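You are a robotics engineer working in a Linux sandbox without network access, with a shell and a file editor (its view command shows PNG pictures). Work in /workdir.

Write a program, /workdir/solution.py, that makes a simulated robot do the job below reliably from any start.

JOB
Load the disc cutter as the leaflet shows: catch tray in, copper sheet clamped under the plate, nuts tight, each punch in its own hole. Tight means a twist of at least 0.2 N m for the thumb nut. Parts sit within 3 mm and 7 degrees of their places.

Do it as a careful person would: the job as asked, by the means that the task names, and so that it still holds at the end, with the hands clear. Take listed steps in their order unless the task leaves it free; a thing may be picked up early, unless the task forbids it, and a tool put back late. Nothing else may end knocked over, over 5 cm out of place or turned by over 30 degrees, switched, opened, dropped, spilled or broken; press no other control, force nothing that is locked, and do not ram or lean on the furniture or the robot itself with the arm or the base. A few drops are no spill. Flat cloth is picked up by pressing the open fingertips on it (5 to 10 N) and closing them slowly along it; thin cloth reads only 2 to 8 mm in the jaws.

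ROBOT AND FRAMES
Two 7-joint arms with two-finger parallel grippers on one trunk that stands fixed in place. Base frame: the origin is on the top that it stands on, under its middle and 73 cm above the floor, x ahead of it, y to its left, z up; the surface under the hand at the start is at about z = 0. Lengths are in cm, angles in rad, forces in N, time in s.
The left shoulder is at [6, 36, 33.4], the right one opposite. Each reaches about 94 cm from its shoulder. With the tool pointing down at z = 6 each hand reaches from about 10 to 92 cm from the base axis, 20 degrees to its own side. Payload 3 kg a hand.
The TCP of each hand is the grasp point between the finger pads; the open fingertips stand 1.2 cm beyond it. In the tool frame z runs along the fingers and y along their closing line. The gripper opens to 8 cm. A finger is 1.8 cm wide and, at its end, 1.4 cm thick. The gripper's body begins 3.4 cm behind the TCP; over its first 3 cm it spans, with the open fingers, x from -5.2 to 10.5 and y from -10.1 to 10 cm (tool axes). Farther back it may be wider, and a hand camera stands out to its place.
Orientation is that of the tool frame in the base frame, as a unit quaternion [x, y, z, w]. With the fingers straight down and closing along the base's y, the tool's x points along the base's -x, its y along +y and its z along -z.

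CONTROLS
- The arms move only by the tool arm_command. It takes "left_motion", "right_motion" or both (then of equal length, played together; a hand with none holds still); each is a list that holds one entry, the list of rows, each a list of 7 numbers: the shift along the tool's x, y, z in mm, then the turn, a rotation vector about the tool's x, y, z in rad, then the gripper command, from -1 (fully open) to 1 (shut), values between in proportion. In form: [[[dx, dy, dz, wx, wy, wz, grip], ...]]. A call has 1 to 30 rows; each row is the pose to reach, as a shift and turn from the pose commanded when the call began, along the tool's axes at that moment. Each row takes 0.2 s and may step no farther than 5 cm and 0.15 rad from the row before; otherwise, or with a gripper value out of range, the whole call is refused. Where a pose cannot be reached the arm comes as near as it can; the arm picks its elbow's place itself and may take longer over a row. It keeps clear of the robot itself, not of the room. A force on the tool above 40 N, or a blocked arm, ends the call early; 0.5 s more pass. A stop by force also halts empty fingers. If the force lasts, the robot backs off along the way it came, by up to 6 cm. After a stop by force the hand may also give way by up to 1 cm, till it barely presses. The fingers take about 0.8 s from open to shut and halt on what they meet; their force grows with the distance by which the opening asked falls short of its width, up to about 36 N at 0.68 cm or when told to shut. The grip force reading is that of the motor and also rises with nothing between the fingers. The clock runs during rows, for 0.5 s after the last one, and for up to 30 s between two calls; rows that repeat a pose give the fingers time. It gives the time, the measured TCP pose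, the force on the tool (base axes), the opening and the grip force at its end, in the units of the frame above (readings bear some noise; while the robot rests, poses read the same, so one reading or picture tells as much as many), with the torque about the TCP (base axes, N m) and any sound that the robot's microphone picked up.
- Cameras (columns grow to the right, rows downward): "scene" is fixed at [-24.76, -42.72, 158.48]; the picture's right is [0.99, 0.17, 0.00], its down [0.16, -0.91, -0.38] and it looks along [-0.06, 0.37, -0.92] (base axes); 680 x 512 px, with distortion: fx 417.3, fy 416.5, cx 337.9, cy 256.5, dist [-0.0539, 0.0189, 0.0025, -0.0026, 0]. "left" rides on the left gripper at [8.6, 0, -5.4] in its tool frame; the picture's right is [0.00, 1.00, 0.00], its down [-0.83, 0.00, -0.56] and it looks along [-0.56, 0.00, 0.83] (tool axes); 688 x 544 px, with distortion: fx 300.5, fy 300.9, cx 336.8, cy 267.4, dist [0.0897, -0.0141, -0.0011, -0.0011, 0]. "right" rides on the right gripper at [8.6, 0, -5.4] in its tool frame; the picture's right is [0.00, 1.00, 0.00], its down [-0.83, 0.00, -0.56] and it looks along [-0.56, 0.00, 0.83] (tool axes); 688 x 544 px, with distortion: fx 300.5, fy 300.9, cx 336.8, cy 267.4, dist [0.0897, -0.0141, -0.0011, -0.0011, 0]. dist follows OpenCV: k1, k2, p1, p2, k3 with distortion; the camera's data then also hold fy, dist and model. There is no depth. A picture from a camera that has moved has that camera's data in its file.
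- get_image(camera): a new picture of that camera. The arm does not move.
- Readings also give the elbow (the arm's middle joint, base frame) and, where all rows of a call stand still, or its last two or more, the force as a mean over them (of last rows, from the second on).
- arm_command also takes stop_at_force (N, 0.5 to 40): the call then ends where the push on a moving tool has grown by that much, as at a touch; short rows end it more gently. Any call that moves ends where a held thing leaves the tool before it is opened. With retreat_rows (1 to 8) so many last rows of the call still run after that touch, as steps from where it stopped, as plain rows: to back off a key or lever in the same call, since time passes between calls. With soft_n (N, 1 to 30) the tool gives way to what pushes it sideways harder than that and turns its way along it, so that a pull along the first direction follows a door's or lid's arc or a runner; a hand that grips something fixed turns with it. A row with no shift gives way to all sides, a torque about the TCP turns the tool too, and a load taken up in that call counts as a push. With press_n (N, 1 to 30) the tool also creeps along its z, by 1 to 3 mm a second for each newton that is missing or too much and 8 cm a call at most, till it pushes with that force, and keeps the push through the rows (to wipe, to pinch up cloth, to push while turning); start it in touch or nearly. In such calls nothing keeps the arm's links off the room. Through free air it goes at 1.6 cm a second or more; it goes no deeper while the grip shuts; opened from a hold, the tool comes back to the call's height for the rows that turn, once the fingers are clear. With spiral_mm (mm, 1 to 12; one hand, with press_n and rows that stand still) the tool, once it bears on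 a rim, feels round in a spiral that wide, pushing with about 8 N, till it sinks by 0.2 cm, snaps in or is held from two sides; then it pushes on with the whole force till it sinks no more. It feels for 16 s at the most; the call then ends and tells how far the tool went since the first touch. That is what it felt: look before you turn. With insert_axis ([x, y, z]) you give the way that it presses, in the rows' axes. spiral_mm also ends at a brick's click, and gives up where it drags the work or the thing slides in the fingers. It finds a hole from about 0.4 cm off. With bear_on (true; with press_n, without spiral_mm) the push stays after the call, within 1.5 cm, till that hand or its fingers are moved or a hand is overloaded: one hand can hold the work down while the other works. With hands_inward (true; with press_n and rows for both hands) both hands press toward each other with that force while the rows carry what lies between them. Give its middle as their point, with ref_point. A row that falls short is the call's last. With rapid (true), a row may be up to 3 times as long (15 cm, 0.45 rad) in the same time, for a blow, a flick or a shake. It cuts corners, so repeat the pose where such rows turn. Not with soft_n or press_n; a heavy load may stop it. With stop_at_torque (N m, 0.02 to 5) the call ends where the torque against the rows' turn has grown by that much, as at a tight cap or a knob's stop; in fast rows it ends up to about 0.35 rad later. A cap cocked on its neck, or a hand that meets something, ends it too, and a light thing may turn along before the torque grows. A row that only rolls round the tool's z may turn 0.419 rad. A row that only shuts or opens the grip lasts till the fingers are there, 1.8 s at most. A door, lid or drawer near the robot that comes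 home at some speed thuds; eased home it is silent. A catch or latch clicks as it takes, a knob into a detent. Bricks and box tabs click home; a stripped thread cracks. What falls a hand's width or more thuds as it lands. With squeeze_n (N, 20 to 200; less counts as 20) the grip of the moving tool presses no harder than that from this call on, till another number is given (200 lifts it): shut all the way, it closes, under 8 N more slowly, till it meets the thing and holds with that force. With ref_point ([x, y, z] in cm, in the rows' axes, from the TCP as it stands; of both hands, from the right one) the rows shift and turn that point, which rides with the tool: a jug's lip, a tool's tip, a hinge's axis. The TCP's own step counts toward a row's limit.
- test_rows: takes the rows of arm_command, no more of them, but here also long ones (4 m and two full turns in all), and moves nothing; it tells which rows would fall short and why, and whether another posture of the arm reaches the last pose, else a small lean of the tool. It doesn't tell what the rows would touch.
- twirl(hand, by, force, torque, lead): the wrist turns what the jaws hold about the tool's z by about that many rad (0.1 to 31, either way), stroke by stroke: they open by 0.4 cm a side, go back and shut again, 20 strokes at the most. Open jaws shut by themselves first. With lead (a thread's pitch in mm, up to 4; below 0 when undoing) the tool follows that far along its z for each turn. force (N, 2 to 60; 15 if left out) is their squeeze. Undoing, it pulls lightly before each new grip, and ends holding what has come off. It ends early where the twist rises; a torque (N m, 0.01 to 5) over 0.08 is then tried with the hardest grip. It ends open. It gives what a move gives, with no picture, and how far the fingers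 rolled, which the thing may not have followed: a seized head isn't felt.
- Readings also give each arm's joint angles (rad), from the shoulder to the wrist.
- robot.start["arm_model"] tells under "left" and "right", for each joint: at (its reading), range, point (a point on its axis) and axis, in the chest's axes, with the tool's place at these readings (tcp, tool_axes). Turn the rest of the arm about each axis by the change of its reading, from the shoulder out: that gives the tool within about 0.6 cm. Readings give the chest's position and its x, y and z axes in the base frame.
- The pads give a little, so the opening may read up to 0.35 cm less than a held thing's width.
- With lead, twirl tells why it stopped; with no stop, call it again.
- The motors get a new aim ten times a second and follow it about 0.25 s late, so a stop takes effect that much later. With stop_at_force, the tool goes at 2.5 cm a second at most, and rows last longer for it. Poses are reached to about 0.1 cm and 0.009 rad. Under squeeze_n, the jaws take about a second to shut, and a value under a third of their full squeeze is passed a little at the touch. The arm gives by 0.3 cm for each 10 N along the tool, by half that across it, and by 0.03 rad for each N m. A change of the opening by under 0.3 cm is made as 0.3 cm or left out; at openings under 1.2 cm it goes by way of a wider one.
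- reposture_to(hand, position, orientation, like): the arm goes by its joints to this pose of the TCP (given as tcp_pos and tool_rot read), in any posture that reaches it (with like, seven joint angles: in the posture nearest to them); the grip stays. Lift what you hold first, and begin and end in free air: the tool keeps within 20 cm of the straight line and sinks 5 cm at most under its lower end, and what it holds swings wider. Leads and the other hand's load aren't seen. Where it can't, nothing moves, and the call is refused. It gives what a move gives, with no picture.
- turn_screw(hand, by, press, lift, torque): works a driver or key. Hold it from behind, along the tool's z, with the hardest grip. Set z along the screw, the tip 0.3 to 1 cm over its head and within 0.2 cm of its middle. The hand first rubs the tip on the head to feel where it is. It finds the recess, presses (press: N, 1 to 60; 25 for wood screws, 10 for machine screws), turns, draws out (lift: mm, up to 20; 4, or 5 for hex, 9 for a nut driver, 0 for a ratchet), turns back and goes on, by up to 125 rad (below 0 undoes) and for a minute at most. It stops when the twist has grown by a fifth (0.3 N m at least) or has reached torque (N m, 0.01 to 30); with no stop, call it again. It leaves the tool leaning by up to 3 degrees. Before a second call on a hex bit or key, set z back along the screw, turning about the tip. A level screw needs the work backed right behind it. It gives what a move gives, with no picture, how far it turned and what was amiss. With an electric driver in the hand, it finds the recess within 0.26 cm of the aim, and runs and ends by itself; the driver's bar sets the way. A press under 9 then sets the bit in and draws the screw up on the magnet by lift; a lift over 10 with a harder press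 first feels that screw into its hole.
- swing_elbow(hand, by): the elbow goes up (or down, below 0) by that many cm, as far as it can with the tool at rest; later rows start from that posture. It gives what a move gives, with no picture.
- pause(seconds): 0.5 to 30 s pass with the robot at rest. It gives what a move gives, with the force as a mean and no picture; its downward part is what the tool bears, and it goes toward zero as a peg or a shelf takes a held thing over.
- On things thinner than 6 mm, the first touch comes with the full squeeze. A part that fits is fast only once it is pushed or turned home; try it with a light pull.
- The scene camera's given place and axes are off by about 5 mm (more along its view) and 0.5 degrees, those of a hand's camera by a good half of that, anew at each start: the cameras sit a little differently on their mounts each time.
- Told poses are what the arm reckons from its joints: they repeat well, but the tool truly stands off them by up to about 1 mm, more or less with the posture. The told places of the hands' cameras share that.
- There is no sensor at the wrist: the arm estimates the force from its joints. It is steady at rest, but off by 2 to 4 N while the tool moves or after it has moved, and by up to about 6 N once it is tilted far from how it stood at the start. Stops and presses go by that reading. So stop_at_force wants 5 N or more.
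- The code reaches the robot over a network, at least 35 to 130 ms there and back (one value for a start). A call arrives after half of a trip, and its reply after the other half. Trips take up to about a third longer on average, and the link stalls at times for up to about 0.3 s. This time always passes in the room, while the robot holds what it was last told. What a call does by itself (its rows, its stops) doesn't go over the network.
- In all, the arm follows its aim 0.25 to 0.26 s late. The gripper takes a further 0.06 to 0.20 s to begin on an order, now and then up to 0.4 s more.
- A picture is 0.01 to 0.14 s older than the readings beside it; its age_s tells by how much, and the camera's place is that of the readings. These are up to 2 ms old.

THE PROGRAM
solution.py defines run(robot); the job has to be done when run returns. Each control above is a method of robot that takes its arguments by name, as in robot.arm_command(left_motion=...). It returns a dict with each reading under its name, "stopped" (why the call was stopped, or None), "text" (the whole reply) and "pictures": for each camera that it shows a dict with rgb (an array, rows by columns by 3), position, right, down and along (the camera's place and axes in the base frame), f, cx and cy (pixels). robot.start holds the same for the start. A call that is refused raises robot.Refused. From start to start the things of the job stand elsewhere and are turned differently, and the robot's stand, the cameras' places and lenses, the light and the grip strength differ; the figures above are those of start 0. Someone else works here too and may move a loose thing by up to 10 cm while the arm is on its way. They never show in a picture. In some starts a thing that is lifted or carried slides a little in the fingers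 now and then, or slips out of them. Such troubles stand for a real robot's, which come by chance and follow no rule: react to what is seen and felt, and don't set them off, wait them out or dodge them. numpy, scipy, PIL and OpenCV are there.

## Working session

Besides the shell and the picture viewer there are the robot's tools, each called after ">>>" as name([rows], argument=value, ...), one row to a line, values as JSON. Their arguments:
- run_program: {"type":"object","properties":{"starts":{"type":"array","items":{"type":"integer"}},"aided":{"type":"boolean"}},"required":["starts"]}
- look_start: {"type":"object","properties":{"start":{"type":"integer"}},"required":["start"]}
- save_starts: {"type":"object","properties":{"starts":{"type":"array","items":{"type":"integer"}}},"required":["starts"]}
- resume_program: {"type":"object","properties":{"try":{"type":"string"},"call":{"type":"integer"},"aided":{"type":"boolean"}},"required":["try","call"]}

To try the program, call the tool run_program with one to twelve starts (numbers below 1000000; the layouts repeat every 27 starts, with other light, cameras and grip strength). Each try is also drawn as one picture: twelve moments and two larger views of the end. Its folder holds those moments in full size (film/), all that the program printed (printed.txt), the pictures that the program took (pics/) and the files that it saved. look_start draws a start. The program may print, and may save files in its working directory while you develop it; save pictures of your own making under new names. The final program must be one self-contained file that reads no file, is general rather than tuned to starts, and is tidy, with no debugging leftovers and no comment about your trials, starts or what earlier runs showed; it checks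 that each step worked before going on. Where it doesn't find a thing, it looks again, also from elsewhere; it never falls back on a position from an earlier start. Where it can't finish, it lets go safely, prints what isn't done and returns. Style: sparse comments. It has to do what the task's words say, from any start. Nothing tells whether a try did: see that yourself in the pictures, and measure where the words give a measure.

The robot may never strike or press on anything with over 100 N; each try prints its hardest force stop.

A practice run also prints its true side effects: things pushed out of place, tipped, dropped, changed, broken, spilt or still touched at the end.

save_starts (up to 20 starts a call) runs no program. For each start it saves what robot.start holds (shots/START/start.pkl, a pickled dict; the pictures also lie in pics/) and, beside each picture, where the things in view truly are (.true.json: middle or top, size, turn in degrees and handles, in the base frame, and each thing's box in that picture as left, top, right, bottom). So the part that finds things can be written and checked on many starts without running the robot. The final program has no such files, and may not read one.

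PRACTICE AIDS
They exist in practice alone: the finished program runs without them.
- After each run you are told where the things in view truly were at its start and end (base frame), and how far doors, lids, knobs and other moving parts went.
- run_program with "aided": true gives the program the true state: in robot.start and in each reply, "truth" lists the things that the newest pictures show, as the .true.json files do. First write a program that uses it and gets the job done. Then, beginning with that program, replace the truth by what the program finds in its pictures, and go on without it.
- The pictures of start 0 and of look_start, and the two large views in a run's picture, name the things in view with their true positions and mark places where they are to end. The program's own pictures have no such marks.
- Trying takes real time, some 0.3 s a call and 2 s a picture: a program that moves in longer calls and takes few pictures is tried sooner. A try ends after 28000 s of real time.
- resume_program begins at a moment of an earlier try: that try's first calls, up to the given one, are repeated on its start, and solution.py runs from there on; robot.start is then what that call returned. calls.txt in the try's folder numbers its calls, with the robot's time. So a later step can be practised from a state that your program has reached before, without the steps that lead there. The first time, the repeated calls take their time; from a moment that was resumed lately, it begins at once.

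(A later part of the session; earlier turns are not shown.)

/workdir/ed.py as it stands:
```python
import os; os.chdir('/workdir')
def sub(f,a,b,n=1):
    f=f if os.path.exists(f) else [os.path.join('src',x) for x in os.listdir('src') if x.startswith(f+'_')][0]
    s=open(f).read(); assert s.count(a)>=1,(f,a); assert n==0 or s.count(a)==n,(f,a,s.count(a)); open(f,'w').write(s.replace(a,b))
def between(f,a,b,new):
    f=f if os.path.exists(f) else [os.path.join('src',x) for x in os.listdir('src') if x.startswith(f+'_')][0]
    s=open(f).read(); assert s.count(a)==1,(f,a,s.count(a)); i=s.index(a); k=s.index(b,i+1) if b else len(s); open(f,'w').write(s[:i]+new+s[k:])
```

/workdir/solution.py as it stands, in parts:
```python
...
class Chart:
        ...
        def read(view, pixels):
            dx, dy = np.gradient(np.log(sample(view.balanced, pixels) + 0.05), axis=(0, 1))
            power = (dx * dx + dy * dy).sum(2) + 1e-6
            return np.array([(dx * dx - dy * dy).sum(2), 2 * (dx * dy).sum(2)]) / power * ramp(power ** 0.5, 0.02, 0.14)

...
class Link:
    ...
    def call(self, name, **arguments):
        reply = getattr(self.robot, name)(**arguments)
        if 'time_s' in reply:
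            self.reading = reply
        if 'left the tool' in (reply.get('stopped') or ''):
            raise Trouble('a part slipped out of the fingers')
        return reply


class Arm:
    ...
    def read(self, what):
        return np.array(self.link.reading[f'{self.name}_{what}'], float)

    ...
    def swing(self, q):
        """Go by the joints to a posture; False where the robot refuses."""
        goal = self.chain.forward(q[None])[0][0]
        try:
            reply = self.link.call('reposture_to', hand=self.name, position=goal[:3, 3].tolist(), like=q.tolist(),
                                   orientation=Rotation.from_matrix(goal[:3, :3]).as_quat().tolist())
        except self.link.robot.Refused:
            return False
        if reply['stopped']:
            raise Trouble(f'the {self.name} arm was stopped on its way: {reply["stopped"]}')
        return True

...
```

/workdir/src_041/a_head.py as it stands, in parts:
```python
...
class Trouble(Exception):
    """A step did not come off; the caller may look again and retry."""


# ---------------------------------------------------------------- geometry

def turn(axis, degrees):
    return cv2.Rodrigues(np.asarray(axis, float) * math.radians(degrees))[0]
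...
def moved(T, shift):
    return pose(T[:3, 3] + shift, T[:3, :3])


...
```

```bash
cd /workdir; cat src/e_find.py
```

```text
# ---------------------------------------------------------------- finding things

CORE = np.outer(np.linspace(0.6, 4.4, 8), Z)


class Chart:
    """A grid over the bench on which several views are laid over each other."""

    CELL = 0.25

    def __init__(self, frame, views, screens=()):
        grid = np.meshgrid(np.arange(-34, 40, self.CELL), np.arange(-56, 52, self.CELL), 0, indexing='ij')
        self.frame, self.views, self.weights = frame, views, []
        self.points = apply(frame, np.stack(grid, -1)[:, :, 0]).astype(np.float32)
        coarse = self.points[2::4, 2::4] + 2 * Z
        for view in views:
            weight = ramp(np.linalg.norm(coarse - view.eye, axis=2), 75, 25)
            weight *= ~hidden(coarse.reshape(-1, 3), view.eye, screens).reshape(weight.shape)
            self.weights.append(np.kron(weight, np.ones((4, 4))).astype(np.float32))

    def blend(self, read, z):
        """The mean of what read(view, pixels) gives at a height, over the views that show each cell."""
        total, count = 0, 0.05
        for view, weight in zip(self.views, self.weights):
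            pixels = view.project(self.points + np.multiply.outer(z, Z))
            weight = weight * cv2.erode(view.shows(pixels).astype(np.uint8), None)
            total, count = total + read(view, pixels) * weight, count + weight
        return np.array(total / count, np.float32, ndmin=3)

    def tinted(self, tint, z):
        return self.blend(lambda view, pixels: sample(view.tint(tint), pixels), z)

    def lines(self, z):
        """The direction of edges, as the cosine and sine of twice the angle."""
        def read(view, pixels):
            dx, dy = np.gradient(np.log(sample(view.balanced, pixels) + 0.05), axis=(0, 1))
            power = (dx * dx + dy * dy).sum(2) + 1e-6
            return np.array([(dx * dx - dy * dy).sum(2), 2 * (dx * dy).sum(2)]) / power * ramp(power ** 0.5, 0.02, 0.14)

        return ndimage.gaussian_filter(self.blend(read, z), (0, 0.8, 0.8))

    def stamp(self, shape, T):
        """How the shape shows on the chart when its middle is over the centre cell."""
        half = math.ceil((np.linalg.norm(shape.points - shape.middle, axis=1).max() + 1.3) / self.CELL)
        if shape.tint:
            ticks = np.arange(-half, half + 1) * self.CELL
            cells = np.stack(np.meshgrid(ticks, ticks, 0, indexing='ij'), -1)[:, :, 0]
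            distance = np.min([solid.distance(cells) for solid in shape.solids(T)], 0)
            inside, around = distance < 0, (distance > 0.5) & (distance < 1.2)
            return [inside / inside.sum() - 0.6 * around / around.sum()]
        marks = apply(T, shape.marks)[..., :2]
        marks = marks[np.abs(marks[:, 0]).max(1) < half * self.CELL]
        along = unit(marks[:, 1] - marks[:, 0])
        cells = tuple((marks[:, 0] / self.CELL + half).round().astype(int).T)
        stamps = np.zeros((2, 2 * half + 1, 2 * half + 1))
        np.add.at(stamps[0], cells, (along[:, 1] ** 2 - along[:, 0] ** 2) / len(marks))
        np.add.at(stamps[1], cells, -2 * along[:, 0] * along[:, 1] / len(marks))
        return stamps

    def search(self, shape, evidence, attitudes, z, count, least=0.0):
        """Likely poses of the shape with its middle at height z, the best first."""
        poses = [pose(axes=axes) @ pose(-shape.middle) for axes in attitudes]
        best, which = np.full(self.points.shape[:2], -1.0), np.zeros(self.points.shape[:2], int)
        for i, T in enumerate(poses):
            score = sum(cv2.filter2D(layer, -1, stamp, borderType=cv2.BORDER_CONSTANT)
                        for layer, stamp in zip(evidence, self.stamp(shape, T)))
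            which[score > best] = i
            best = np.maximum(best, score)
        cells = np.argwhere((best == ndimage.maximum_filter(best, 9)) & (best > least))
        cells = sorted(map(tuple, cells), key=lambda cell: -best[cell])[:count]
        z = np.broadcast_to(z, best.shape)
        return [pose(self.points[cell] + z[cell] * Z, self.frame[:3, :3]) @ poses[which[cell]] for cell in cells]


def first(items):
    return items[0]


def headings(step, low=0, high=360, axes=np.eye(3)):
    return [turn(Z, angle) @ axes for angle in np.arange(low, high, step)]


def spun(shape, T, axes):
    """The pose with the shape turned about its middle, in its own axes."""
    return T @ pose(shape.middle, axes) @ pose(-shape.middle)


def overturned(shape, T):
    return spun(shape, T, turn(Y if shape is PLATE else X, 180))


def best_fit(shape, poses, views, spread=LOOSE, others=(), reaches=HOMING):
    """The agreement and pose of the best of the fits that begin at these poses."""
    fits = [fit(shape, T, views, spread, reaches, others) for T in poses]
    return max(((agreement(shape, T, views, others)[0], T) for T in fits), key=first, default=(0, None))


def nearest_views(views, point, count=6):
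    seeing = [view for view in views if view.shows(view.project(point[None]))[0]]
    return sorted(seeing, key=lambda view: np.linalg.norm(view.eye - point))[:count]


def filling(T, views, others):
    """How black the pictures are along a punch's axis; few views count for less."""
    points, total, count = apply(T, CORE), 0.0, 0.7
    for view in views:
        pixels = view.project(points)
        side_on = np.linalg.norm(np.cross(unit(view.eye - points[4]), T[:3, 2]))
        seen = (view.shows(pixels) & ~hidden(points, view.eye, others)) * ramp(side_on, 0.25, 0.6)
        dark = np.max([sample(view.tint('black'), pixels + shift) for shift in ((3, 0), (-3, 0), (0, 3), (0, -3))], 0)
        total, count = total + (dark * seen).mean(), count + seen.mean()
    return total / count


def number_seen(size, T, views, others=()):
    """Evidence that a punch's white number is at its top (above 0) or at its other end (below 0)."""
    ticks = np.linspace(-0.7, 0.7, 35) * size
    face = np.stack(np.meshgrid(ticks, ticks, 0), -1)[:, :, 0]
    inner = np.linalg.norm(face, axis=2) < 0.3 * size
    evidence, weight = 0.0, 0.5
    for view in views:
        for sign, z in ((1, PUNCH_LENGTH), (-1, 0)):
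            points = apply(T, face + z * Z)
            sight = view.eye - apply(T, z * Z)
            height = sign * T[:3, 2] @ sight / (sight @ sight) * size * view.focal[0]
            pixels = view.project(points)
            if height > 6 and view.shows(pixels[inner]).all():
                seen = ~hidden(points[inner], view.eye, others)
                bright = np.log(sample(view.balanced, pixels).mean(2) + 0.08)
                strokes_ = cv2.morphologyEx(bright, cv2.MORPH_TOPHAT, np.ones((9, 9), np.uint8))[inner]
                share = ramp(height, 6, 16) * ramp(seen.mean(), 0.3, 0.8)
                evidence += sign * share * (2 * ramp(np.percentile(strokes_, 90), 0.08, 0.3) - 1)
                weight += share
    return evidence / weight


class Part:
    def __init__(self, name, shape, size=None):
        self.name, self.shape, self.size, self.round = name, shape, size, shape.blocks[0].round
        self.T, self.home, self.score, self.twist, self.failures = None, None, 0.0, 0.0, 0
        self.tried = self.done = self.felt = False

    @property
    def middle(self):
        return apply(self.T, self.shape.middle)

    def solids(self):
        return [] if self.T is None else self.shape.solids(self.T)


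class Bench:
    """Where everything is."""

    def __init__(self, trunk):
        self.trunk, self.board, self.leaflet, self.cloth = trunk, None, None, []
        self.cutter, self.tray = Part('cutter base', CUTTER), Part('catch tray', TRAY)
        self.sheet, self.plate = Part('copper sheet', SHEET), Part('guide plate', PLATE)
        self.nuts = [Part('thumb nut', NUT), Part('thumb nut', NUT)]
        self.punches = [Part(f'{size * 10:.0f} mm punch', shape, size) for size, shape in PUNCHES.items()]
        self.parts = [self.tray, self.sheet, self.plate, *self.nuts, *self.punches]

    def room(self):
        if self.board is None:
            return [block(-90, 120, 56, 90, 0, 150), block(44, 120, -90, 90, 0, 27), block(0, 44, -90, 90, 0, 11)]
        leaflet = self.board @ pose((15, 0, 0)) if self.leaflet is None else self.leaflet
        walls = [block(-90, 90, 52.3, 90, 0, 150), block(40.5, 90, -90, 90, 0, 150)]
        return [wall.placed(self.board) for wall in walls] + LEAFLET.solids(leaflet) + self.cloth

    def supports(self):
        fixed = [] if self.board is None else [solid.placed(self.board) for solid in BOARD.blocks + RACKS + BATTENS]
        return [block(-20, 120, -90, 90, -10, 0)] + fixed

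    def things(self, *without):
        return [solid for part in [self.cutter] + self.parts if part not in without for solid in part.solids()]

    def screens(self, *without):
        return self.things(*without) + self.supports()[1:] + self.room()[2:3]

    def ground(self, points, *without):
        """The height of what a thing would rest on at these places."""
        height = np.zeros(points.shape[:-1])
        for solid in self.supports()[1:] + self.things(self.tray, *self.nuts, *self.punches, *without):
            if not solid.round:
                level = np.concatenate([points[..., :2], np.full_like(points[..., :1], solid.T[2, 3])], -1)
                height = np.where(solid.distance(level) < 0, np.maximum(height, solid.T[2, 3] + solid.half[2]), height)
        return height

    def levelled(self, part, T):
        """The nearest pose in which the part lies or stands flat on what is under it."""
        shape, quarter = part.shape, round(tilt_of(T) / 90)
        flat = T[:3, 2] * [1, 1, 0] if quarter == 1 else (1 - quarter) * Z
        level = pose(apply(T, shape.middle), swing_onto(T[:3, 2], flat) @ T[:3, :3]) @ pose(-shape.middle)
        rest = self.ground(apply(level, shape.points), part).max()
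        if part.size and quarter != 1:
            top = self.ground(level[None, :3, 3], part)[0]
            hole = SHEET_TOP if top > DIE_TOP else min(top, BOARD_TOP)
            rest = min(hole, top, key=lambda z: abs(z - level[2, 3]))
        return moved(level, (rest - apply(level, np.concatenate(shape.bodies))[:, 2].min()) * Z)

    def settled(self, part, T, views):
        """The pose made exactly level, unless the views show that the part leans."""
        shape, others = part.shape, self.screens(part)
        level = fit(shape, self.levelled(part, T), views, LEVEL, (4, 3, 2), others)
        even = np.ptp(self.ground(apply(level, 1.3 * (shape.points - shape.middle) + shape.middle), part)) < 0.05
        allowance = 0.25 if even or part.size and abs(T[2, 2]) > 0.7 else 0.04
        return level if agreement(shape, level, views, others)[0] > agreement(shape, T, views, others)[0] - allowance else T

    def find_board(self, views):
        chart = Chart(pose((30, 6, 0)), views)
        poses = chart.search(BOARD, chart.tinted('green', BOARD_TOP), headings(4, -24, 25), BOARD.middle[2], 2, 0.2)
        score, T = best_fit(BOARD, poses, views, LEVEL, reaches=(14, 9, 5, 3))
        self.board = T if score > 0.2 else None
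        return score > 0.2

    def seats(self, part):
        """Where the part belongs."""
        if part.shape is NUT:
            studs = [self.cutter.T @ pose((0, y, PLATE_TOP)) for y in (STUD_Y, -STUD_Y)]
            others = [nut for nut in self.nuts if nut.done and nut is not part]
            return [T for T in studs if all(apart(T, nut.T)[0] > 3 for nut in others)]
        height = {TRAY: SLOT_FLOOR, SHEET: DIE_TOP}.get(part.shape, SHEET_TOP)
        return [self.cutter.T @ pose((0, HOLE_Y.get(part.size, 0), height))]

    def move_cutter(self, T):
        for part in self.parts:
            if part.done:
                part.T = T @ inverse(self.cutter.T) @ part.T
        self.cutter.T = T

    def face(self):
        """What shows best where the cutter is, and its pose in the cutter's frame."""
        return (self.plate, pose(SHEET_TOP * Z)) if self.plate.done else (self.cutter, pose())

    def track_cutter(self, views, spread=(0.5, 0.5, 0.12, 0.1, 0.1, 2)):
        """Correct the cutter's pose; False if the views show that it isn't there."""
        face, offset = self.face()
        others, known = self.screens(face), self.cutter.T @ offset
        T = fit(face.shape, known, views, np.minimum(spread, (0.12, 0.12, 0.08, 1, 1, 0.4)), (4, 3, 2), others)
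        score, count = agreement(face.shape, T, views, others)
        far_score, far = best_fit(face.shape, [known], views, spread, others)
        if far_score > score + 0.05:
            score, T = far_score, far
        if count > 50 and score > 0.4:
            self.move_cutter(T @ inverse(offset))
        return count < 110 or score > 0.4

    def find_cutter(self, views):
        if self.cutter.T is not None and self.track_cutter(views, LEVEL):
            return True
        (face, offset), chart = self.face(), Chart(self.board, views, self.trunk)
        top = PLATE_TOP if self.plate.done else DIE_TOP
        poses = chart.search(face.shape, chart.lines(top), headings(3, -45, 46), apply(offset, face.shape.middle)[2], 3)
        score, T = best_fit(face.shape, poses, views, LEVEL)
        if score > 0.3:
            self.move_cutter(T @ inverse(offset))
        return score > 0.3

    def find_surroundings(self, views):
        chart = Chart(self.board, views, self.trunk)
        lower_edge = Shape([block(-0.1, 0.1, -21, 21, 0, 0.1)], marks=[rectangle(0, 0.01, -21, 21, 0)])
        lines = chart.lines(0.5) * (apply(inverse(self.board), chart.points)[..., 0] > 14.6)
        poses = chart.search(lower_edge, lines, headings(1.5, -15, 16), 0.05, 3)
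        poses = [T @ pose((x, y, 0)) for T in poses for x in (-0.7, 0) for y in (-1.5, 0, 1.5)]
        score, T = best_fit(LEAFLET, poses, views[:8], LEVEL, self.trunk, (6, 4, 2))
        self.leaflet = T if score > 0.3 else None
        blue = cv2.morphologyEx(np.uint8(chart.tinted('blue', 1.0)[0] > 0.5), cv2.MORPH_OPEN, np.ones((7, 7)))
        blue = chart.points[(blue > 0) & (chart.points @ self.board[:3, 1] - self.board[:3, 3] @ self.board[:3, 1] < -26)]
        heaps = (((0, 0, 0), 2.5), ((2.5, 2.5, 0), 4.5)) if len(blue) > 1500 else ()
        self.cloth = [Solid(pose(), blue.min(0) + inset, blue.max(0) - inset + top * Z) for inset, top in heaps]

    def find_large(self, chart, part, heights, fallen):
        """Find the tray, sheet or plate. One that may have fallen can lean on anything, with either side up."""
        shape, others, poses = part.shape, self.screens(part), []
        for z in heights + [3.6, 5.6] * fallen:
            evidence = chart.tinted(shape.tint, z) if shape.tint else chart.lines(z)
            middle = z - (shape.middle[2] if shape is PLATE else 0)
            poses += chart.search(shape, evidence, headings(5, 0, 180 if shape is SHEET else 360), middle, 2, 0.08)
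        if shape is PLATE or shape is TRAY and fallen:
            poses += [spun(shape, T, turn(Z, 180)) for T in poses]
        poses = [T for T in poses if gap(apply(T, shape.middle[None]), self.things(part)) > -0.2]
        score, T = best_fit(shape, poses, chart.views, others=others, reaches=(9, 5, 3))
        if fallen:
            tilts = [turn(X, angle) for angle in (0, 20, -20)] + [turn(Y, angle) for angle in (25, -25, 70, -70)]
            fits = [fit(shape, spun(shape, start, tilt), nearest_views(chart.views, apply(start, shape.middle)),
                        FALLEN, (24, 16, 9, 5, 3), others) for start in poses for tilt in tilts]
            fits = [T for T in fits if apply(T, shape.points)[:, 2].min() > -0.5]
            score, T = max([(score, T), best_fit(shape, fits, chart.views, others=others, reaches=())], key=first)
        if score > 0.35:
            views = nearest_views(chart.views, apply(T, shape.middle))
            T = self.right_way_up(part, T, views) if fallen or shape is SHEET else T
            part.T, part.score = self.settled(part, fit(shape, T, views, LOOSE, others=others), views), score

    def right_way_up(self, part, T, views):
        """Of the poses with the same outline, the one that is borne out; for the sheet the one most like its seat."""
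        def evidence(T):
            share, count = agreement(TOPS[part.shape], T, views, self.screens(part))
            return (share - 0.25) * count

        sides = [T, overturned(part.shape, T)]
        if part.shape is SHEET:
            return min(sides + [spun(SHEET, T, turn(Z, 180)) for T in sides], key=lambda T: apart(T, self.cutter.T)[1])
        return max(sides, key=evidence)

    def is_free(self, point):
        local = apply(inverse(self.board), point)
        return abs(local[1]) < 50 and local[0] < 38 and gap(point[None], self.things(self.tray) + self.trunk + self.room()[:3]) > 0.2

    def could_rest(self, part, T):
        points = apply(T, part.shape.points)
        clear = gap(points, self.things(self.tray, self.plate, part) + self.room()[:3] + self.trunk) > -0.35
        return clear and (points[:, 2] - self.ground(points, part)).min() < 0.8

    def find_nuts(self, chart):
        z = self.ground(chart.points) + 0.9
        brass = chart.tinted('brass', z) * (np.abs(z - 3.2) > 0.01)
        found = []
        for T in chart.search(NUT, brass, [np.eye(3)], z, 6, 0.25):
            middle = apply(T, NUT.middle)
            views = nearest_views(chart.views, middle, 4)
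            if self.is_free(middle):
                tilts = [np.eye(3), turn(X, 180)] + headings(90, axes=turn(Y, 45)) + headings(45, axes=turn(Y, 90))
                poses = [spun(NUT, T, axes) for axes in tilts]
                _, T = best_fit(NUT, poses, views, (1, 1, 0.5, 20, 20, 20), self.screens(), (5, 3, 2))
                flipped = T @ pose(1.94 * Z, turn(X, 180))
                found.append((*best_fit(NUT, [T, flipped], views, LOOSE, self.screens(), (4, 3, 2)), views))
        found.sort(key=first, reverse=True)
        for part in (nut for nut in self.nuts if nut.T is None):
            found = [nut for nut in found if nut[0] > 0.4 and self.is_free(apply(nut[1], NUT.middle))]
            if found:
                part.T, part.score = self.settled(part, *found[0][1:]), found[0][0]

    def find_punches(self, chart):
        usual, others = PUNCHES[1.4], self.screens()
        ground = self.ground(chart.points)
        standing = np.min([chart.tinted('black', z) for z in (2.6, 3.5, 4.4)], 0)
        poses = chart.search(PUNCHES[1.0], standing, [np.eye(3)], np.minimum(ground, BOARD_TOP) + 2.6, 12, 0.12)
        lying = chart.tinted('black', ground + 0.8)
        poses += chart.search(usual, lying, headings(15, 0, 180, turn(Y, 90)), ground + 0.8, 10, 0.25)
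        missing = [part for part in self.punches if part.T is None]
        if any(part.failures for part in missing):
            # One that has fallen may stand on top of something, or in a hole that is not its own.
            perched = np.min([chart.tinted('black', ground + z) for z in (1.5, 2.5, 3.5)], 0) * (ground > 1.5)
            raised = chart.search(PUNCHES[1.0], perched, [np.eye(3)], ground + 2.6, 12, 0.12)
            poses += raised + [moved(T, (SHEET_TOP - T[2, 3]) * Z) for T in raised if T[2, 3] > SHEET_TOP + 1]
        found = []
        for T in poses:
            views = nearest_views(chart.views, apply(T, usual.middle), 5)
            spread = (1, 1, 0.4, 8, 8, 10) if tilt_of(T) > 45 else (1, 1, 0.2, *[5 if T[2, 3] > 1.5 else 1] * 3)
            if self.is_free(apply(T, usual.middle)):
                _, better = max((best_fit(PUNCHES[size], [T], views, spread, others, (7, 5)) for size in (1.2, 1.9)), key=first)
                if filling(better, chart.views, others) > 0.3:
                    fits = [best_fit(part.shape, [T, better], views, spread, others, (5, 4, 3)) for part in missing]
                    fits = [(score * self.could_rest(part, T), T) for (score, T), part in zip(fits, missing)]
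                    score, T = max(fits, key=first)
                    found.append((score * filling(T, chart.views, others), T, fits, views))
        kept = []
        for punch in sorted(found, key=first, reverse=True):
            taken = [solid for other in kept for solid in usual.solids(other[1])]
            if punch[0] > 0.25 and len(kept) < len(missing) and gap(apply(punch[1], CORE), taken) > 0.2:
                kept.append(punch)
        scores = np.array([[score for score, _ in punch[2]] for punch in kept]).reshape(len(kept), len(missing))
        for i, k in zip(*linear_sum_assignment(-scores)):
            part, T, views = missing[k], kept[i][2][k][1], kept[i][3]
            outward = (apply(T, usual.middle) - self.board[:3, 3]) @ T[:3, 2]
            if tilt_of(T) > 45 and number_seen(part.size, T, chart.views, others) + 0.15 * np.sign(outward) < 0:
                T = spun(part.shape, T, turn(X, 180))
            part.T, part.score = self.settled(part, T, views), kept[i][0]

    def find_parts(self, views):
        """Look for every part whose place is not known."""
        chart = Chart(self.board, views, self.trunk + self.room()[2:3])
        for part, heights in ((self.tray, [1.7]), (self.sheet, [0.5, 2.2, SHEET_TOP]), (self.plate, [1.4, 2.1, 2.9, PLATE_TOP])):
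            for fallen in (False, True)[part.failures > 0:]:
                if part.T is None:
                    self.find_large(chart, part, heights, fallen)
        if any(part.T is None for part in self.nuts):
            self.find_nuts(chart)
        if any(part.T is None for part in self.punches):
            self.find_punches(chart)

    def track(self, part, views):
        """Correct the pose of a part that lies about; False if the views don't show it there."""
        level = min(tilt_of(part.T), abs(tilt_of(part.T) - 90)) < 0.8
        spread = (0.6, 0.6, 0.1, 0.3, 0.3, 4) if level else (0.5, 0.5, 0.2, 4, 4, 5)
        others = self.screens(part)
        part.T = fit(part.shape, part.T, views, spread, HOMING[2 * (len(views) > 1):], others)
        part.score = agreement(part.shape, part.T, views[-1:], others)[0]
        return part.score > ((0.3, 0.1) if part.size else (0.4, 0.2))[len(views) - 1]

    def check_seat(self, part, views):
        """Whether the views show the part in its seat. A nut may stand anywhere on its stud."""
        seat = min(self.seats(part), key=lambda T: apart(T, part.T)[0])
        others, round_ = self.screens(part), part.round
        spread = (0.05, 0.05, 0.7, 2, 2, 1) if round_ else (0.4, 0.4, 0.05 + 0.5 * (part is self.plate), 0.5, 0.5, 3)
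        poses = [seat if part.done and not round_ else part.T] + [moved(seat, z * Z) for z in (0, 0.6, 1.2) * round_]
        part.score, part.T = best_fit(part.shape, poses, views, spread, others, (6, 4, 3, 2))
        if part.size:
            # Black punches show poorly against each other, so the seat has the benefit of the doubt.
            score, T = best_fit(part.shape, [seat], views, (0.05, 0.05, 0.08, 1, 1, 1), others, (3, 2))
            if score > part.score - 0.12:
                part.score, part.T = score, T
        x, y, z = (inverse(seat) @ part.T)[:3, 3]
        turned = 0 if round_ else abs((heading(part.T) - heading(seat) + 90) % 180 - 90)
        allowed = 0.6 if part is self.plate else 0.19 if part is self.sheet and not part.done else 0.25
        return (part.score > (0.3 if part.size else 0.35 if round_ else 0.48) and max(turned, tilt_of(part.T)) < 4 and math.hypot(x, y) < allowed
                and -0.35 < z < (1.25 if part.shape is NUT else 0.28))

    def take_as_seated(self, part, views):
        """Count the part as done if it is in its seat. The plate can lie so low only with the studs in its holes."""
        seated = self.check_seat(part, views)
        if seated and part is self.plate:
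            self.move_cutter(upright(part.T) @ pose((self.cutter.T[2, 3] - part.T[2, 3]) * Z))
        part.done = seated
        return seated
```

```bash
cd /workdir; cat src/h_moves.py
```

```text
# ---------------------------------------------------------------- choosing grips and moves

class Grip:
    """The tool's pose in a part's frame.

    The open jaws may come to another pose, the approach, and draw the part over as they shut. A grip that is
    askew serves only to set the part down again. With a relay, the other hand takes the part over by that grip.
    """

    def __init__(self, tool, width, cost=0.0, play=1.6, approach=None, squeeze=40, askew=False, relay=None):
        self.tool, self.width, self.cost, self.opening = tool, width, cost, min(width + play, 8)
        self.approach = tool if approach is None else approach
        self.squeeze, self.askew, self.relay = squeeze, askew, relay


def tool_at(point, yaw, lean, back=0.0, shift=0.0):
    return pose(point, tool_axes(yaw, lean)) @ pose((shift, 0, -back))


def lowest(lean):
    """The least height of the TCP over a surface."""
    return FINGERTIP * math.cos(math.radians(lean)) + 0.9 * abs(math.sin(math.radians(lean))) + 0.22


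def tray_grips():
    grips = [Grip(tool_at((TAB_X, 0, lowest(lean) + rise), yaw, lean), 1.6, abs(lean) / 20 + 2 * rise + yaw / 600)
             for yaw in (0, 180) for lean in (0, 15, -15, 30, -30) for rise in (0, 0.5)]
    grips += [Grip(tool_at((0, y, lowest(lean) + rise), yaw, lean), 6.6, 3 + abs(lean) / 20 + 2 * rise, 1.4, squeeze=20)
              for y in (2.5, -2.5) for yaw in (90, -90) for lean in (0, 20, -20) for rise in (0, 0.5)]
    walls = [(0, 6.45, 0), (0, -6.45, 0)] + [(x, y, 90) for x in (3.15, -3.15) for y in (3, -3)]
    return grips + [Grip(tool_at((x, y, lowest(lean) + 0.3), yaw + about, lean), WALL, 5 + abs(lean) / 20, squeeze=20, askew=True)
                    for x, y, yaw in walls for about in (0, 180) for lean in (0, 25, -25)]


def sheet_grips():
    return [Grip(tool_at((0, y, lowest(lean) - 1.1 + rise), yaw, lean), 5.4, abs(y) / 5 + abs(lean) / 15 + 3 * rise, squeeze=20)
            for y in (0, 2, -2, 4, -4, 6, -6) for yaw in (90, -90) for lean in (0, 15, -15) for rise in (0, 0.35, 0.6)]


def plate_grips():
    """The plate is heavy, and would swing down in a grip far from its middle."""
    holds = [(0, 0)] + [(side * y, -side * lean) for side in (1, -1) for y, lean in ((1.2, 0), (1.2, 20), (2.4, 20))]
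    sideways = [(0, 1.4)] + [(side * aside, 0.6 + 2 * aside) for side in (1, -1) for aside in (0.2, 0.45, 0.8, 1.2)]
    grips = []
    for (y, lean), yaw, rise, (aside, play), roll in itertools.product(holds, (90, -90), (0.03, 0.35), sideways, (0, 7, -7, 13, -13)):
        if not (roll and lean):
            tool = tool_at((0, y, lowest(lean) + rise - abs(roll) / 50), yaw, lean * yaw / 90)
            approach = pose(PLATE.middle, turn(Y, roll)) @ pose(aside * X - PLATE.middle) @ tool if aside or roll else None
            cost = abs(y) + abs(lean) / 12 + 2 * rise + 0.3 * (aside != 0) + abs(aside) + (roll != 0) + abs(roll) / 10
            grips.append(Grip(tool, 4.2, cost, play + abs(roll) / 80, approach, askew=roll != 0))
    return grips


def relay_for(part, held):
    """The grip by which the other hand can take over a part that is held so, or None."""
    yaw = math.degrees(math.atan2(-held.tool[0, 1], held.tool[1, 1]))
    if part.size:
        grips = top_grips(part.size, yaw) + top_grips(part.size, yaw + 180)
    elif part.shape is NUT:
        grips = [Grip(tool_at((0, 0, 1.5), yaw + 90, 0), 2 * NUT_RADIUS)]
    else:
        grips = [copy.copy(grip) for grip in plain_grips(part)
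                 if not grip.askew and grip.approach is grip.tool and grip.tool[:3, 0] @ held.tool[:3, 0] > -0.3]
    giver = [solid.placed(held.tool) for solid in BODY_BLOCKS]
    giver += finger_solids(held.tool, held.width) + finger_solids(held.tool, held.width + 1.4)
    for grip in sorted(grips, key=lambda grip: grip.cost):
        taker = apply(grip.tool, np.concatenate([hand_points(grip.opening), finger_points(grip.width)]))
        if gap(taker, giver) > (0.35 if part.shape is NUT else 0.55):
            return grip
    return None


def nut_grips():
    """A nut on its rim is let go half upright, and falls the rest of the way."""
    width, holds = 2 * NUT_RADIUS, ((0.42, 0, 1.6), (0.7, 0, 1.0), (0.6, 0.45, 1.0), (0.6, -0.45, 1.0), (1.2, 0, 1.0))
    grips = [Grip(tool_at((0, 0, 1.0), 0, lean, back, shift), width, abs(lean) / 20 + 3 * (back - 0.42) + 2 * abs(shift), play)
             for lean in (0, 15, -15, 30, -30, 45, -45, 60, 70) for back, shift, play in holds]
    for (lean, leaning), back in itertools.product(((90, 42), (70, 30), (-72, -22)), (0.5, 0.9)):
        grips.append(Grip(tool_at((0, 0, 1.0), 0, leaning, back + 0.4), width, 5 + back + (lean < 0), 1.2,
                          tool_at((0, 0, 1.0), 0, lean, back), askew=True))
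    for slant, roll in itertools.product((0, 35, -35), (90, -90)):
        by_faces = pose(axes=turn(Z, slant)) @ tool_at((0, 0, NUT_HEIGHT / 2), 0, 90, 0.65) @ pose(axes=turn(Z, roll))
        grips.append(Grip(by_faces, NUT_HEIGHT, 8 + abs(slant) / 20, 1.2, askew=True))
    return grips


def top_grips(size, yaw=0):
    return [Grip(tool_at((0, 0, z), yaw, lean), size, abs(lean) / 15 + 2 * (z - 4.3), play)
            for lean in (0, 15, -15, 30, -30) for z, play in ((4.3, 1.6), (4.8, 1.0))]


def rescue_grips(size):
    """A punch that lies in a tight spot can be taken by its ends or aslant, to be laid where there is more room."""
    ground = inverse(pose((0, -PUNCH_LENGTH / 2, size / 2), np.array([Z, X, Y]).T))
    grips = []
    for yaw, lean, rise in itertools.product((0, 180), (0, 20, -20), (0, size / 4)):
        cost, height = 6 + abs(lean) / 20 + 2 * rise, lowest(lean) + rise
        for shift in (0, 0.6, -0.6):
            grips.append(Grip(ground @ tool_at((shift, 0, height), yaw, lean), PUNCH_LENGTH, cost + abs(shift), 1.0, askew=True))
        for slant in (20, -20, 40, -40, 60, -60) * (lean == 0):
            play = (size + 2 * math.sin(math.radians(abs(slant)))) / math.cos(math.radians(slant)) - size + 0.7
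            tool, approach = (ground @ tool_at((0, 0, height), yaw + 90 + angle, 0) for angle in (0, slant))
            grips.append(Grip(tool, size, cost + 1 + abs(slant) / 30, play, approach, askew=True))
    return grips


def lying_grips(size):
    return [Grip(tool_at((0, 0, z), 0, lean, max(0.1, lowest(90 - abs(lean)) - size / 2)), size,
                 3 + abs(abs(lean) - 90) / 30 + abs(z - 1.8) / 2, 1.2)
            for lean in (-90, 90, -75, 75, -105, 105, -120) for z in (1.45, 2.0, 1.0, 2.8, 3.7)]


def underside_grips(part):
    """Grips for a part that lies upside down."""
    flip = overturned(part.shape, pose())
    if part.shape is NUT:
        return [Grip(flip @ tool_at((0, 0, 0.55), 0, lean, back), 2 * NUT_RADIUS, 4 + abs(lean) / 20 + 2 * back, 1.2)
                for lean in (0, 15, -15, 30) for back in (0.9, 1.15, 1.6)]
    return [Grip(flip @ grip.tool, grip.width, grip.cost + 4, grip.opening - grip.width, flip @ grip.approach, grip.squeeze, True)
            for grip in plain_grips(part) if part.shape in TOPS and grip.width > WALL]


@functools.cache
def plain_grips(part):
    if part.size:
        return top_grips(part.size) + lying_grips(part.size) + rescue_grips(part.size)
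    return {TRAY: tray_grips, SHEET: sheet_grips, PLATE: plate_grips, NUT: nut_grips}[part.shape]()


@functools.cache
def grips_for(part):
    """The ways to hold a part, the safest first."""
    passed = lying_grips(part.size) if part.size else underside_grips(part)
    for grip in passed:
        grip.relay = relay_for(part, grip)
        grip.cost += grip.relay.cost if grip.relay else 0
    grips = [grip for grip in plain_grips(part) + [grip for grip in passed if grip.relay]
             if grip.width == WALL or gap(apply(grip.approach, hand_points(grip.opening)), part.shape.blocks) > 0.1]
    return sorted(grips, key=lambda grip: grip.cost)


def likenesses(part, T, step=15):
    """The poses in which the part would lie just as it does at T."""
    if not part.round:
        return [T]
    if tilt_of(T) > 2:
        T = T @ pose(axes=turn(Z, math.degrees(math.atan2(T[2, 1], T[2, 0]))))
    turns = np.arange(0, 360, step) if abs(T[2, 2]) > 0.9 else (0, 180, 15, -15, 165, 195)
    return [T @ pose(axes=turn(Z, angle)) for angle in turns]


def run_in(part, goal, final):
    """The part's poses on its way from above down to the goal."""
    if final and part.shape is TRAY:
        return [goal @ pose((x, 0, z)) for x, z in [(-TRAY_RUN, z) for z in (HOVER, 4, 2, 0.1)] + [(-3, 0.1), (0, 0.1)]]
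    return [moved(goal, z * Z) for z in (HOVER, 4, 2, 0)]


class End:
    """One end of a move: the part's pose there, the posture above it, and the parts that are in the way."""

    def __init__(self, T, posture, cost, blockers, swept):
        self.T, self.posture, self.cost, self.blockers, self.swept = T, posture, cost, blockers, swept


class Move:
    def __init__(self, part, arm, grip, pick, place, goals, final):
        self.part, self.arm, self.grip, self.pick, self.place, self.goals, self.final = part, arm, grip, pick, place, goals, final
        self.cost = grip.cost + pick.cost + place.cost
        self.blockers = place.blockers + pick.blockers


class Chooser:
    """Decides which hand takes which part where, and by which grip."""

    def __init__(self, bench, arms):
        self.bench, self.arms, self.barred, self.drawn = bench, arms, [], []

    def loose(self, part):
        return [other for other in self.bench.parts if other is not part and other.T is not None and not other.done]

    def planner(self, arm, part):
        """One that knows only what can't be moved out of the way."""
        return Planner(arm, arm.other, REST, self.bench, [part] + self.loose(part))

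    def way_out(self, part, T):
        """The part's poses as it is taken from its place."""
        inside = inverse(self.bench.cutter.T) @ T
        if part.shape is TRAY and -TRAY_RUN < inside[0, 3] < 1 and abs(inside[1, 3]) < 1 and inside[2, 3] < 2:
            T = moved(T, -(TRAY_RUN + inside[0, 3]) * self.bench.cutter.T[:3, 0])
            return [moved(T, z * Z) for z in (0.05, 2, 4, HOVER)]
        return [moved(T, z * Z) for z in (0.8, 2, 4, HOVER)]

    def best_end(self, arm, part, grip, poses, paths, widths, margin, costs, fixed):
        """The cheapest of the tool's paths, one for each pose; it carries the part where the width is None."""
        loose, planner = self.loose(part), self.planner(arm, part)
        widths, carries = [grip.width if w is None else w for w in widths], [w is None for w in widths]
        paths, deepest = np.array(paths), len(widths) // 2
        alive = np.flatnonzero(paths[:, deepest, 2, 2] < -0.15)
        costs = costs + 3 * ramp(np.linalg.norm(paths[:, deepest, :2, 3] - arm.chain.shoulder[:2], axis=1), 60, 85)
        for tool in (tool for hand, tool in self.barred if hand is arm):
            alive = [i for i in alive if not all(np.less(apart(paths[i, 0], tool), (2, 12)))]
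            costs += 1.5 * (np.linalg.norm(paths[:, 0, :3, 3] - tool[:3, 3], axis=1) < 6)
        alive, room = np.array(alive, int), np.full(len(paths), 7.0)
        for k in sorted(range(len(widths)), key=lambda k: abs(k - deepest)):
            room[alive] = np.minimum(room[alive], planner.hand_room(paths[alive, k], widths[k]))
            alive = alive[room[alive] > 0]
            if not len(alive):
                return None
        paths, room = paths[alive], room[alive]
        load = carried(paths[:, carries] @ inverse(grip.tool), part.shape.points).reshape(len(paths), -1, 3)
        blocked = np.zeros((len(paths), len(loose)), bool)
        for i, other in enumerate(loose):
            if gap(paths[:, deepest, :3, 3], other.solids(), 12.0) < 2:
                beside = np.min([room_beside(paths[:, k], w, other.solids()) for k, w in enumerate(widths)], 0) - 0.1
                blocked[:, i] = (beside < 0) | (gap(load, other.solids()) < margin)
                room = np.where(blocked[:, i], room, np.minimum(room, beside))
        cost = 3 * ramp(room, 1.0, 0) ** 2 + 5 * blocked.sum(1) + costs[alive]
        usable = ~blocked[:, [other in fixed for other in loose]].any(1)
        order = [i for i in np.argsort(cost) if usable[i]]
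        for batch in (order[:30], order[30:150]):
            if batch:
                postures, worth = planner.postures(paths[batch][:, sorted({0, deepest - 1, deepest, len(widths) - 1})])
                total = np.where(worth > 0, cost[batch] + 1.5 * (1 - worth) + 0.1 * np.abs(postures[:, 6] - arm.chain.middle[6]), np.inf)
                if np.isfinite(total.min()):
                    i = batch[total.argmin()]
                    swept = np.concatenate([carried(paths[i], hand_points(grip.opening)[::3]).reshape(-1, 3), load[i]])
                    blockers = [other for other, hit in zip(loose, blocked[i]) if hit]
                    return End(poses[alive[i]], postures[total.argmin()], total.min(), blockers, swept)
        return None

    def pick_end(self, arm, part, grip, fixed):
        poses = likenesses(part, part.T)
        paths = [[T @ grip.approach @ pose(-back * Z) for back in (HOVER, 4.5, 3, 1.5, 0)]
                 + [lifted @ grip.approach for lifted in self.way_out(part, T)] for T in poses]
        return self.best_end(arm, part, grip, poses, paths, [grip.opening] * 5 + [None] * 4, -0.3, 0, fixed)

    def place_end(self, arm, part, grip, goals, final, fixed):
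        rated = [(T, cost) for goal, cost in goals for T in likenesses(part, goal, 15 if final else 30)]
        if not rated:
            return None
        if not (final or part.size or part.shape is SHEET):
            drop = np.clip(0.2 - apply(grip.tool, finger_points(grip.width))[:, 2].min(), 0, 0.8)
            rated = [(moved(T, drop * Z), cost) for T, cost in rated]
        paths = [[step @ grip.tool for step in run_in(part, T, final)] for T, _ in rated]
        paths = [path + [path[-1] @ pose(-back * Z) for back in (0, 2.5, HOVER)] for path in paths]
        widths = [None] * (len(paths[0]) - 3) + [min(grip.width + 1.0, 8)] * 3
        poses, costs = map(np.array, zip(*rated))
        if final and part.size:
            seated = [solid for other in self.bench.punches if other.done for solid in other.solids()]
            costs = costs + [2 * hidden(T[None, :3, 3] + 2 * Z, apply(T @ grip.tool, CAMERA) + 2 * Z, seated)[0] for T in poses]
        return self.best_end(arm, part, grip, poses, paths, widths, 0.6, costs, fixed)

    def fitting(self, part, grips):
        """Those of the grips for which a hand has room where the part lies."""
        poses, planner = np.array(likenesses(part, part.T)), self.planner(self.arms[0], part)
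        size = max(1, 60 // len(poses))
        for batch in (grips[i:i + size] for i in range(0, len(grips), size)):
            tools = np.concatenate([poses @ grip.approach for grip in batch])
            room = planner.hand_room(tools, np.repeat([grip.opening for grip in batch], len(poses)))
            yield from itertools.compress(batch, ((room > 0) & (tools[:, 2, 2] < -0.15)).reshape(len(batch), -1).any(1))

    def best_move(self, part, goals, final, fixed):
        @functools.cache
        def place_end(arm, grip):
            return self.place_end(arm, part, grip, goals, final, fixed if final else self.bench.parts)

        if not goals or final and part.shape is PLATE and tilt_of(part.T) > 3:
            return None
        best = None
        for grip in self.fitting(part, [grip for grip in grips_for(part) if not (final and grip.askew)]):
            if best and best.cost < grip.cost + 1.0 + 0.6 * (best.cost - best.grip.cost):
                break
            for arm in self.arms:
                pick = self.pick_end(arm, part, grip, fixed)
                if pick and (best is None or grip.cost + pick.cost < best.cost - 0.2):
                    place = place_end(arm.other, grip.relay) if grip.relay else place_end(arm, grip)
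                    move = place and Move(part, arm, grip, pick, place, goals, final)
                    if move and (best is None or move.cost < best.cost):
                        best = move if not grip.relay or self.meeting(arm, part, grip, grip.relay) else best
        return best

    def meeting(self, giver, part, grip, relay):
        """Postures of both arms for passing a part in the air, or None."""
        across = unit(grip.tool[:3, 2] - relay.tool[:3, 2]) * -giver.side
        up = (grip.tool + relay.tool)[:3, :3] @ [0.2, 0, -1]
        ahead = unit(np.cross(across, up))
        level = np.array([ahead, across, np.cross(ahead, across)])
        poses = np.array([pose((x, 0, 27), turn(Z, yaw) @ turn(X, tilt) @ level) for yaw in (0, 25, -25, 50, -50, 75, -75)
                          for tilt in (0, 20, -20) for x in (36, 30)])
        giving = np.stack([poses @ grip.tool, poses @ grip.tool @ pose(-HOVER * Z)], 1)
        taking = np.stack([poses @ relay.tool @ pose(-HOVER * Z), poses @ relay.tool], 1)
        first_, worth = self.planner(giver, part).postures(giving)
        worth = np.minimum(worth, self.planner(giver.other, part).postures(taking)[1])
        for i in np.argsort(-worth.round(1), kind='stable')[:(worth > 0).sum()]:
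            second, free = Planner(giver.other, giver, first_[i], self.bench, [part]).postures(taking[i:i + 1])
            if free[0] > 0:
                return first_[i], second[0]
        return None

    def flat_places(self, part, attitudes):
        """Free places on the board and the bench top, each as its cost and the part's pose."""
        bench = self.bench
        taken = bench.things(part) + bench.room() + bench.trunk + bench.supports()[2:]
        if not bench.tray.done and part is not bench.tray:
            taken.append(Solid(bench.cutter.T, (-13, -7, 0), (0, 7, 9)))
        grid = np.stack(np.meshgrid(np.arange(-23, 30, 1.5), np.arange(-36, 41, 1.5), 0), -1).reshape(-1, 3)
        grid = apply(bench.board, grid) * [1, 1, 0]
        reach = np.linalg.norm(grid[:, None] - [arm.chain.shoulder * [1, 1, 0] for arm in self.arms], axis=2)
        awkward = np.maximum(np.abs(reach - 48) - 12, 0).min(1) / 4 + np.linalg.norm(grid - bench.cutter.T[:3, 3], axis=1) / 40
        for axes in attitudes:
            T = pose(axes=bench.board[:3, :3] @ axes) @ pose(-part.shape.middle)
            T = moved(T, -apply(T, part.shape.points)[:, 2].min() * Z)
            points = apply(T, part.shape.points)
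            points = points[::max(1, len(points) // 50)]
            wider = (points + 0.9 * unit(points * [1, 1, 0])) * [1, 1, 0]
            board = BOARD.solids(bench.board)[0].distance(grid[:, None] + wider + 0.4 * Z)
            ground = np.where(board.max(1) < 0, BOARD_TOP, np.where(board.min(1) > 0, 0, np.nan))
            flat = np.flatnonzero(np.isfinite(ground))
            places = grid[flat] + ground[flat, None] * Z
            room = gap(places[:, None] + points, taken)
            for i in np.flatnonzero(room > 1.5):
                yield awkward[flat[i]] + 3 * ramp(room[i], 7, 1.5), moved(T, places[i])

    def spots(self, part, lying=False, needed=NOTHING, count=12):
        """Places to set the part down, clear of the needed room, with their costs."""
        if part.shape is SHEET:
            return [] if part.home is None else [(part.home, 0)]
        attitudes = headings(90, axes=turn(Y, 90)) if lying else [np.eye(3)] if part.round else headings(90)
        found = list(self.flat_places(part, attitudes))
        if part.shape is PLATE:
            found += [(0, self.bench.board @ pose(BATTEN_TOP, axes)) for axes in headings(180)]
        kept = []
        for cost, T in sorted(found, key=first):
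            fresh = all(apart(T, other)[0] > 4 or apart(T, other)[1] > 20 for other, _ in kept)
            if fresh and np.linalg.norm(T[:2, 3] - part.T[:2, 3]) + apart(T, part.T)[1] / 10 > 2 and gap(needed, part.shape.solids(T)) > 1.5:
                kept.append((T, cost))
                if len(kept) == count:
                    break
        return kept

    def springboards(self, part, spots, fixed):
        """The first few spots from which the part can go to its seat, or a nut off its rim, with the cost of that added."""
        origin, good = part.T, []
        for T, cost in spots:
            part.T = T
            final = part.shape is not NUT or tilt_of(T) < 45
            move = self.best_move(part, self.seats(part) if final else self.spots(part), final, fixed)
            good += [(T, cost + move.cost)] if move else []
            if len(good) == 5:
                break
        part.T = origin
        return good

    def aside(self, part, final, fixed, needed):
        """A move that sets the part down elsewhere: upright, or still on its side where it is easier to take."""
        for lying in (False, True)[:1 + (part.round and abs(part.T[2, 2]) < 0.7)]:
            spots = self.spots(part, lying, needed, 24 if lying else 12)
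            move = self.best_move(part, spots, False, fixed)
            if move and (final or lying):
                move = self.best_move(part, self.springboards(part, spots, fixed), False, fixed)
            if move:
                return move
        return None

    def seats(self, part):
        rise = (STUD_TOP - NUT_DROP - PLATE_TOP) * (part.shape is NUT)
        return [(T @ pose(rise * Z, turn(Z, angle)), angle / 60)
                for T in self.bench.seats(part) for angle in ((0, 180) if part.shape is SHEET else (0,))]

    def next_move(self, part, final=True, fixed=(), needed=NOTHING):
        """What to do now to get the part to its seat, or out of the way; None if nothing helps."""
        fixed = list(fixed)
        while True:
            move = final and self.best_move(part, self.seats(part), True, fixed) or self.aside(part, final, fixed, needed)
            if not move or not move.blockers:
                return move
            swept = np.concatenate([needed, move.pick.swept, move.place.swept])
            clearing = self.next_move(move.blockers[0], False, fixed + [part], swept)
            if clearing:
                return clearing
            fixed.append(move.blockers[0])

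    def drags(self, part):
        """The shifts by which a part can be drawn aside, each with its cost: least where it can then be taken, or falls flat."""
        bench, origin, rated = self.bench, part.T, []
        around = bench.things(part) + bench.room() + bench.trunk
        points = apply(origin, 0.96 * (part.shape.points - part.shape.middle) + part.shape.middle)
        for axes, way in itertools.product(headings(30), (2, 4)):
            shift = way * axes[:, 0]
            path = points + np.linspace(0, 1, 7)[:, None, None] * shift
            room, climb = gap(path, around), (bench.ground(path, bench.cutter, *bench.parts) - path[..., 2]).max(1).clip(0)
            if room.min() > max(min(room[0], 0.3) - 0.15, -0.5) and np.diff(climb).max() < 0.45:
                part.T = bench.levelled(part, moved(origin, shift))
                grip = next(self.fitting(part, grips_for(part)), Grip(pose(), 0, 15))
                topples = 4 * (not part.size and abs(origin[2, 2]) < 0.5) * axes[:, 0] @ origin[:3, 2]
                tried = sum(np.linalg.norm(start - origin[:3, 3]) < 0.6 and unit(shift) @ way > 0.9 for start, way in self.drawn)
                rated.append((shift, grip.cost + topples + 3 * tried + way / 4 - gap(path[-1, :, None], around, most=4).mean()))
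        part.T = origin
        return rated

    def drag_ends(self, part):
        """For each arm that can draw the part aside under its shut fingertips: an end that holds the tool's path."""
        rated = []
        for shift, cost in self.drags(part):
            # Pressed near its leading edge, the plate tips up onto a batten instead of jamming against it.
            column = part.middle + 1.2 * abs(part.T[2, 2]) * (part.shape is PLATE) * unit(shift) + np.outer(np.arange(8, -1, -0.1), Z)
            top = column[np.argmax(gap(column[:, None], part.solids()) < 0.05)]
            for yaw, lean in itertools.product(range(0, 360, 30), (0, 20, -20, 35)):
                tool = tool_at(top + 0.4 * Z, yaw, lean, FINGERTIP)
                rated.append(([moved(tool, step) for step in (HOVER * Z, 2 * Z, 0, shift / 2, shift, shift + 3 * Z)], cost + abs(lean) / 15))
        for arm in self.arms if rated else ():
            paths, costs = map(np.array, zip(*rated))
            end = self.best_end(arm, part, Grip(pose(), 0), paths, paths, [0] * 5 + [None], -9, costs, self.bench.parts)
            if end:
                yield end, arm
```

```bash
cd /workdir; PYTHONPATH=. python - <<'E'
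from ed import *
sub('a', '''    """A step did not come off; the caller may look again and retry."""
''', '''    """A step did not come off; the caller may look again and retry."""


class Refusal(Trouble):
    """The robot would not do what was asked, and has not moved."""
''')
sub('f', """        reply = getattr(self.robot, name)(**arguments)
""", """        try:
            reply = getattr(self.robot, name)(**arguments)
        except self.robot.Refused as reason:
            raise Refusal(f'{name} was refused: {reason}') from None
""")
sub('f', """        except self.link.robot.Refused:
""", """        except Refusal:
""")
E
python - <<'E'
import re,glob
for f in sorted(glob.glob('/workdir/src/*.py')):
    s=open(f).read()
    t=s.strip('\n')+'\n'
    if not f.endswith('a_head.py'): t='\n\n'+t
    open(f,'w').write(t)
E
./build.sh src/*.py; python -c "import solution; print('ok')"; diff solution.py solution_041.py; awk 'length>135' solution.py | wc -l; cat z_debug.py | head -40
```

```text
ok
36,39d35
< class Refusal(Trouble):
<     """The robot would not do what was asked, and has not moved."""
< 
< 
185d180
< 
375a371
> 
997d992
< 
1007,1010c1002
<         try:
<             reply = getattr(self.robot, name)(**arguments)
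<         except self.robot.Refused as reason:
<             raise Refusal(f'{name} was refused: {reason}') from None
---
>         reply = getattr(self.robot, name)(**arguments)
1099c1091
<         except Refusal:
---
>         except self.link.robot.Refused:
1108a1101
> 
4


import pickle, time, traceback
D = dict(n=0, truth=[], views=[], t0=time.process_time())
SIZES = {'ten': 1.0, 'twelve': 1.2, 'fourteen': 1.4, 'sixteen': 1.6, 'nineteen': 1.9, 'twenty-two': 2.2}
def shape_of(t):
    n = t['name']
    return PUNCHES[SIZES[n.split()[0]]] if 'punch' in n else {'catch tray': TRAY, 'copper sheet': SHEET, 'guide plate': PLATE, 'thumb nut': NUT, 'disc cutter base': CUTTER}.get(n)
def say(*a):
    with open('log.txt', 'a') as f: print(f"[{D['n']} {D.get('t', 0):.0f}s cpu{time.process_time() - D['t0']:.0f}]", *a, file=f)
def r2(v, n=2): return np.round(np.asarray(v, float), n).tolist()
def err(p):
    if p.T is None: return f'{p.name}: none'
    ts = [t for t in D['truth'] if shape_of(t) is p.shape]
    s = f'{p.name} at{r2(p.middle - D["job"].bench.board[:3, 3], 1)} tilt {tilt_of(p.T):.0f} s{p.score:.2f}'
    if not ts: return s
    t = min(ts, key=lambda t: np.linalg.norm(p.middle - t['centre']))
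    s += f' ERR{r2(p.middle - t["centre"])} truetilt {t["tilt"]}'
    if p.shape in (TRAY, PLATE, SHEET, CUTTER): s += f' dyaw {(heading(p.T) - t["yaw"]) % 180 - 90:.1f}'
    return s
_call = Link.call
def call(self, name, **kw):
    D['n'] += 1
    try: r = getattr(self.robot, name)(**kw)
    except self.robot.Refused as e:
        say('REFUSED', name, str(e)[:150]); raise
    if 'truth' in r and name == 'get_image': D['truth'] = r['truth']
    if 'time_s' in r: D['t'] = r['time_s']
    if r.get('stopped') or name == 'twirl' or 'spiral_mm' in kw or 'sound' in r.get('text', ''):
        a = D['job'].arm.name
        say('  stop', name, {k: v for k, v in kw.items() if k in ('stop_at_force', 'torque', 'press_n')}, '|', (r['stopped'] or '').split(';')[0].replace('the force on the tool changed by as much as was asked', 'touch').replace('stopped in ', '')[:90], '| tcp', r2(np.array(r[a + '_tcp_pos']) - D['job'].bench.board[:3, 3]) if D['job'].bench.board is not None else '', 'F', r[a + '_contact_force'], 'w', r[a + '_width'], 'q', r2(np.array(r[a + '_joint angles'])[[0, 6]], 1),
            [l[:150] for l in r['text'].splitlines() if not l.startswith(('left_', 'right_', 'chest', 'head', 'time_s', 'stopped', 'left joints', 'right joints'))][:3])
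    if name == 'test_rows' and 'fall short' in r['text']: say('  test_rows', r['text'][:200])
    class Fake:
        def __getattr__(s, n): return lambda **k: r
    real, self.robot = self.robot, Fake()
    try: return _call(self, name, **kw)
    finally: self.robot = real
Link.call = call
_look = Arm.look
```

```bash
cd /workdir; sed -i "s/say('REFUSED', name, str(e)\[:150\]); raise$/say('REFUSED', name, str(e)[:150]); raise Refusal(str(e))/" z_debug.py; grep -n REFUSED z_debug.py; cp solution.py solution_042.py; rm -rf src_042; cp -r src src_042; python -c "print([(s,s%27) for s in (215,206,207,208,217,220,223,226,229,210,212,230)])"
```

```text
26:        say('REFUSED', name, str(e)[:150]); raise Refusal(str(e))
[(215, 26), (206, 17), (207, 18), (208, 19), (217, 1), (220, 4), (223, 7), (226, 10), (229, 13), (210, 21), (212, 23), (230, 14)]
```

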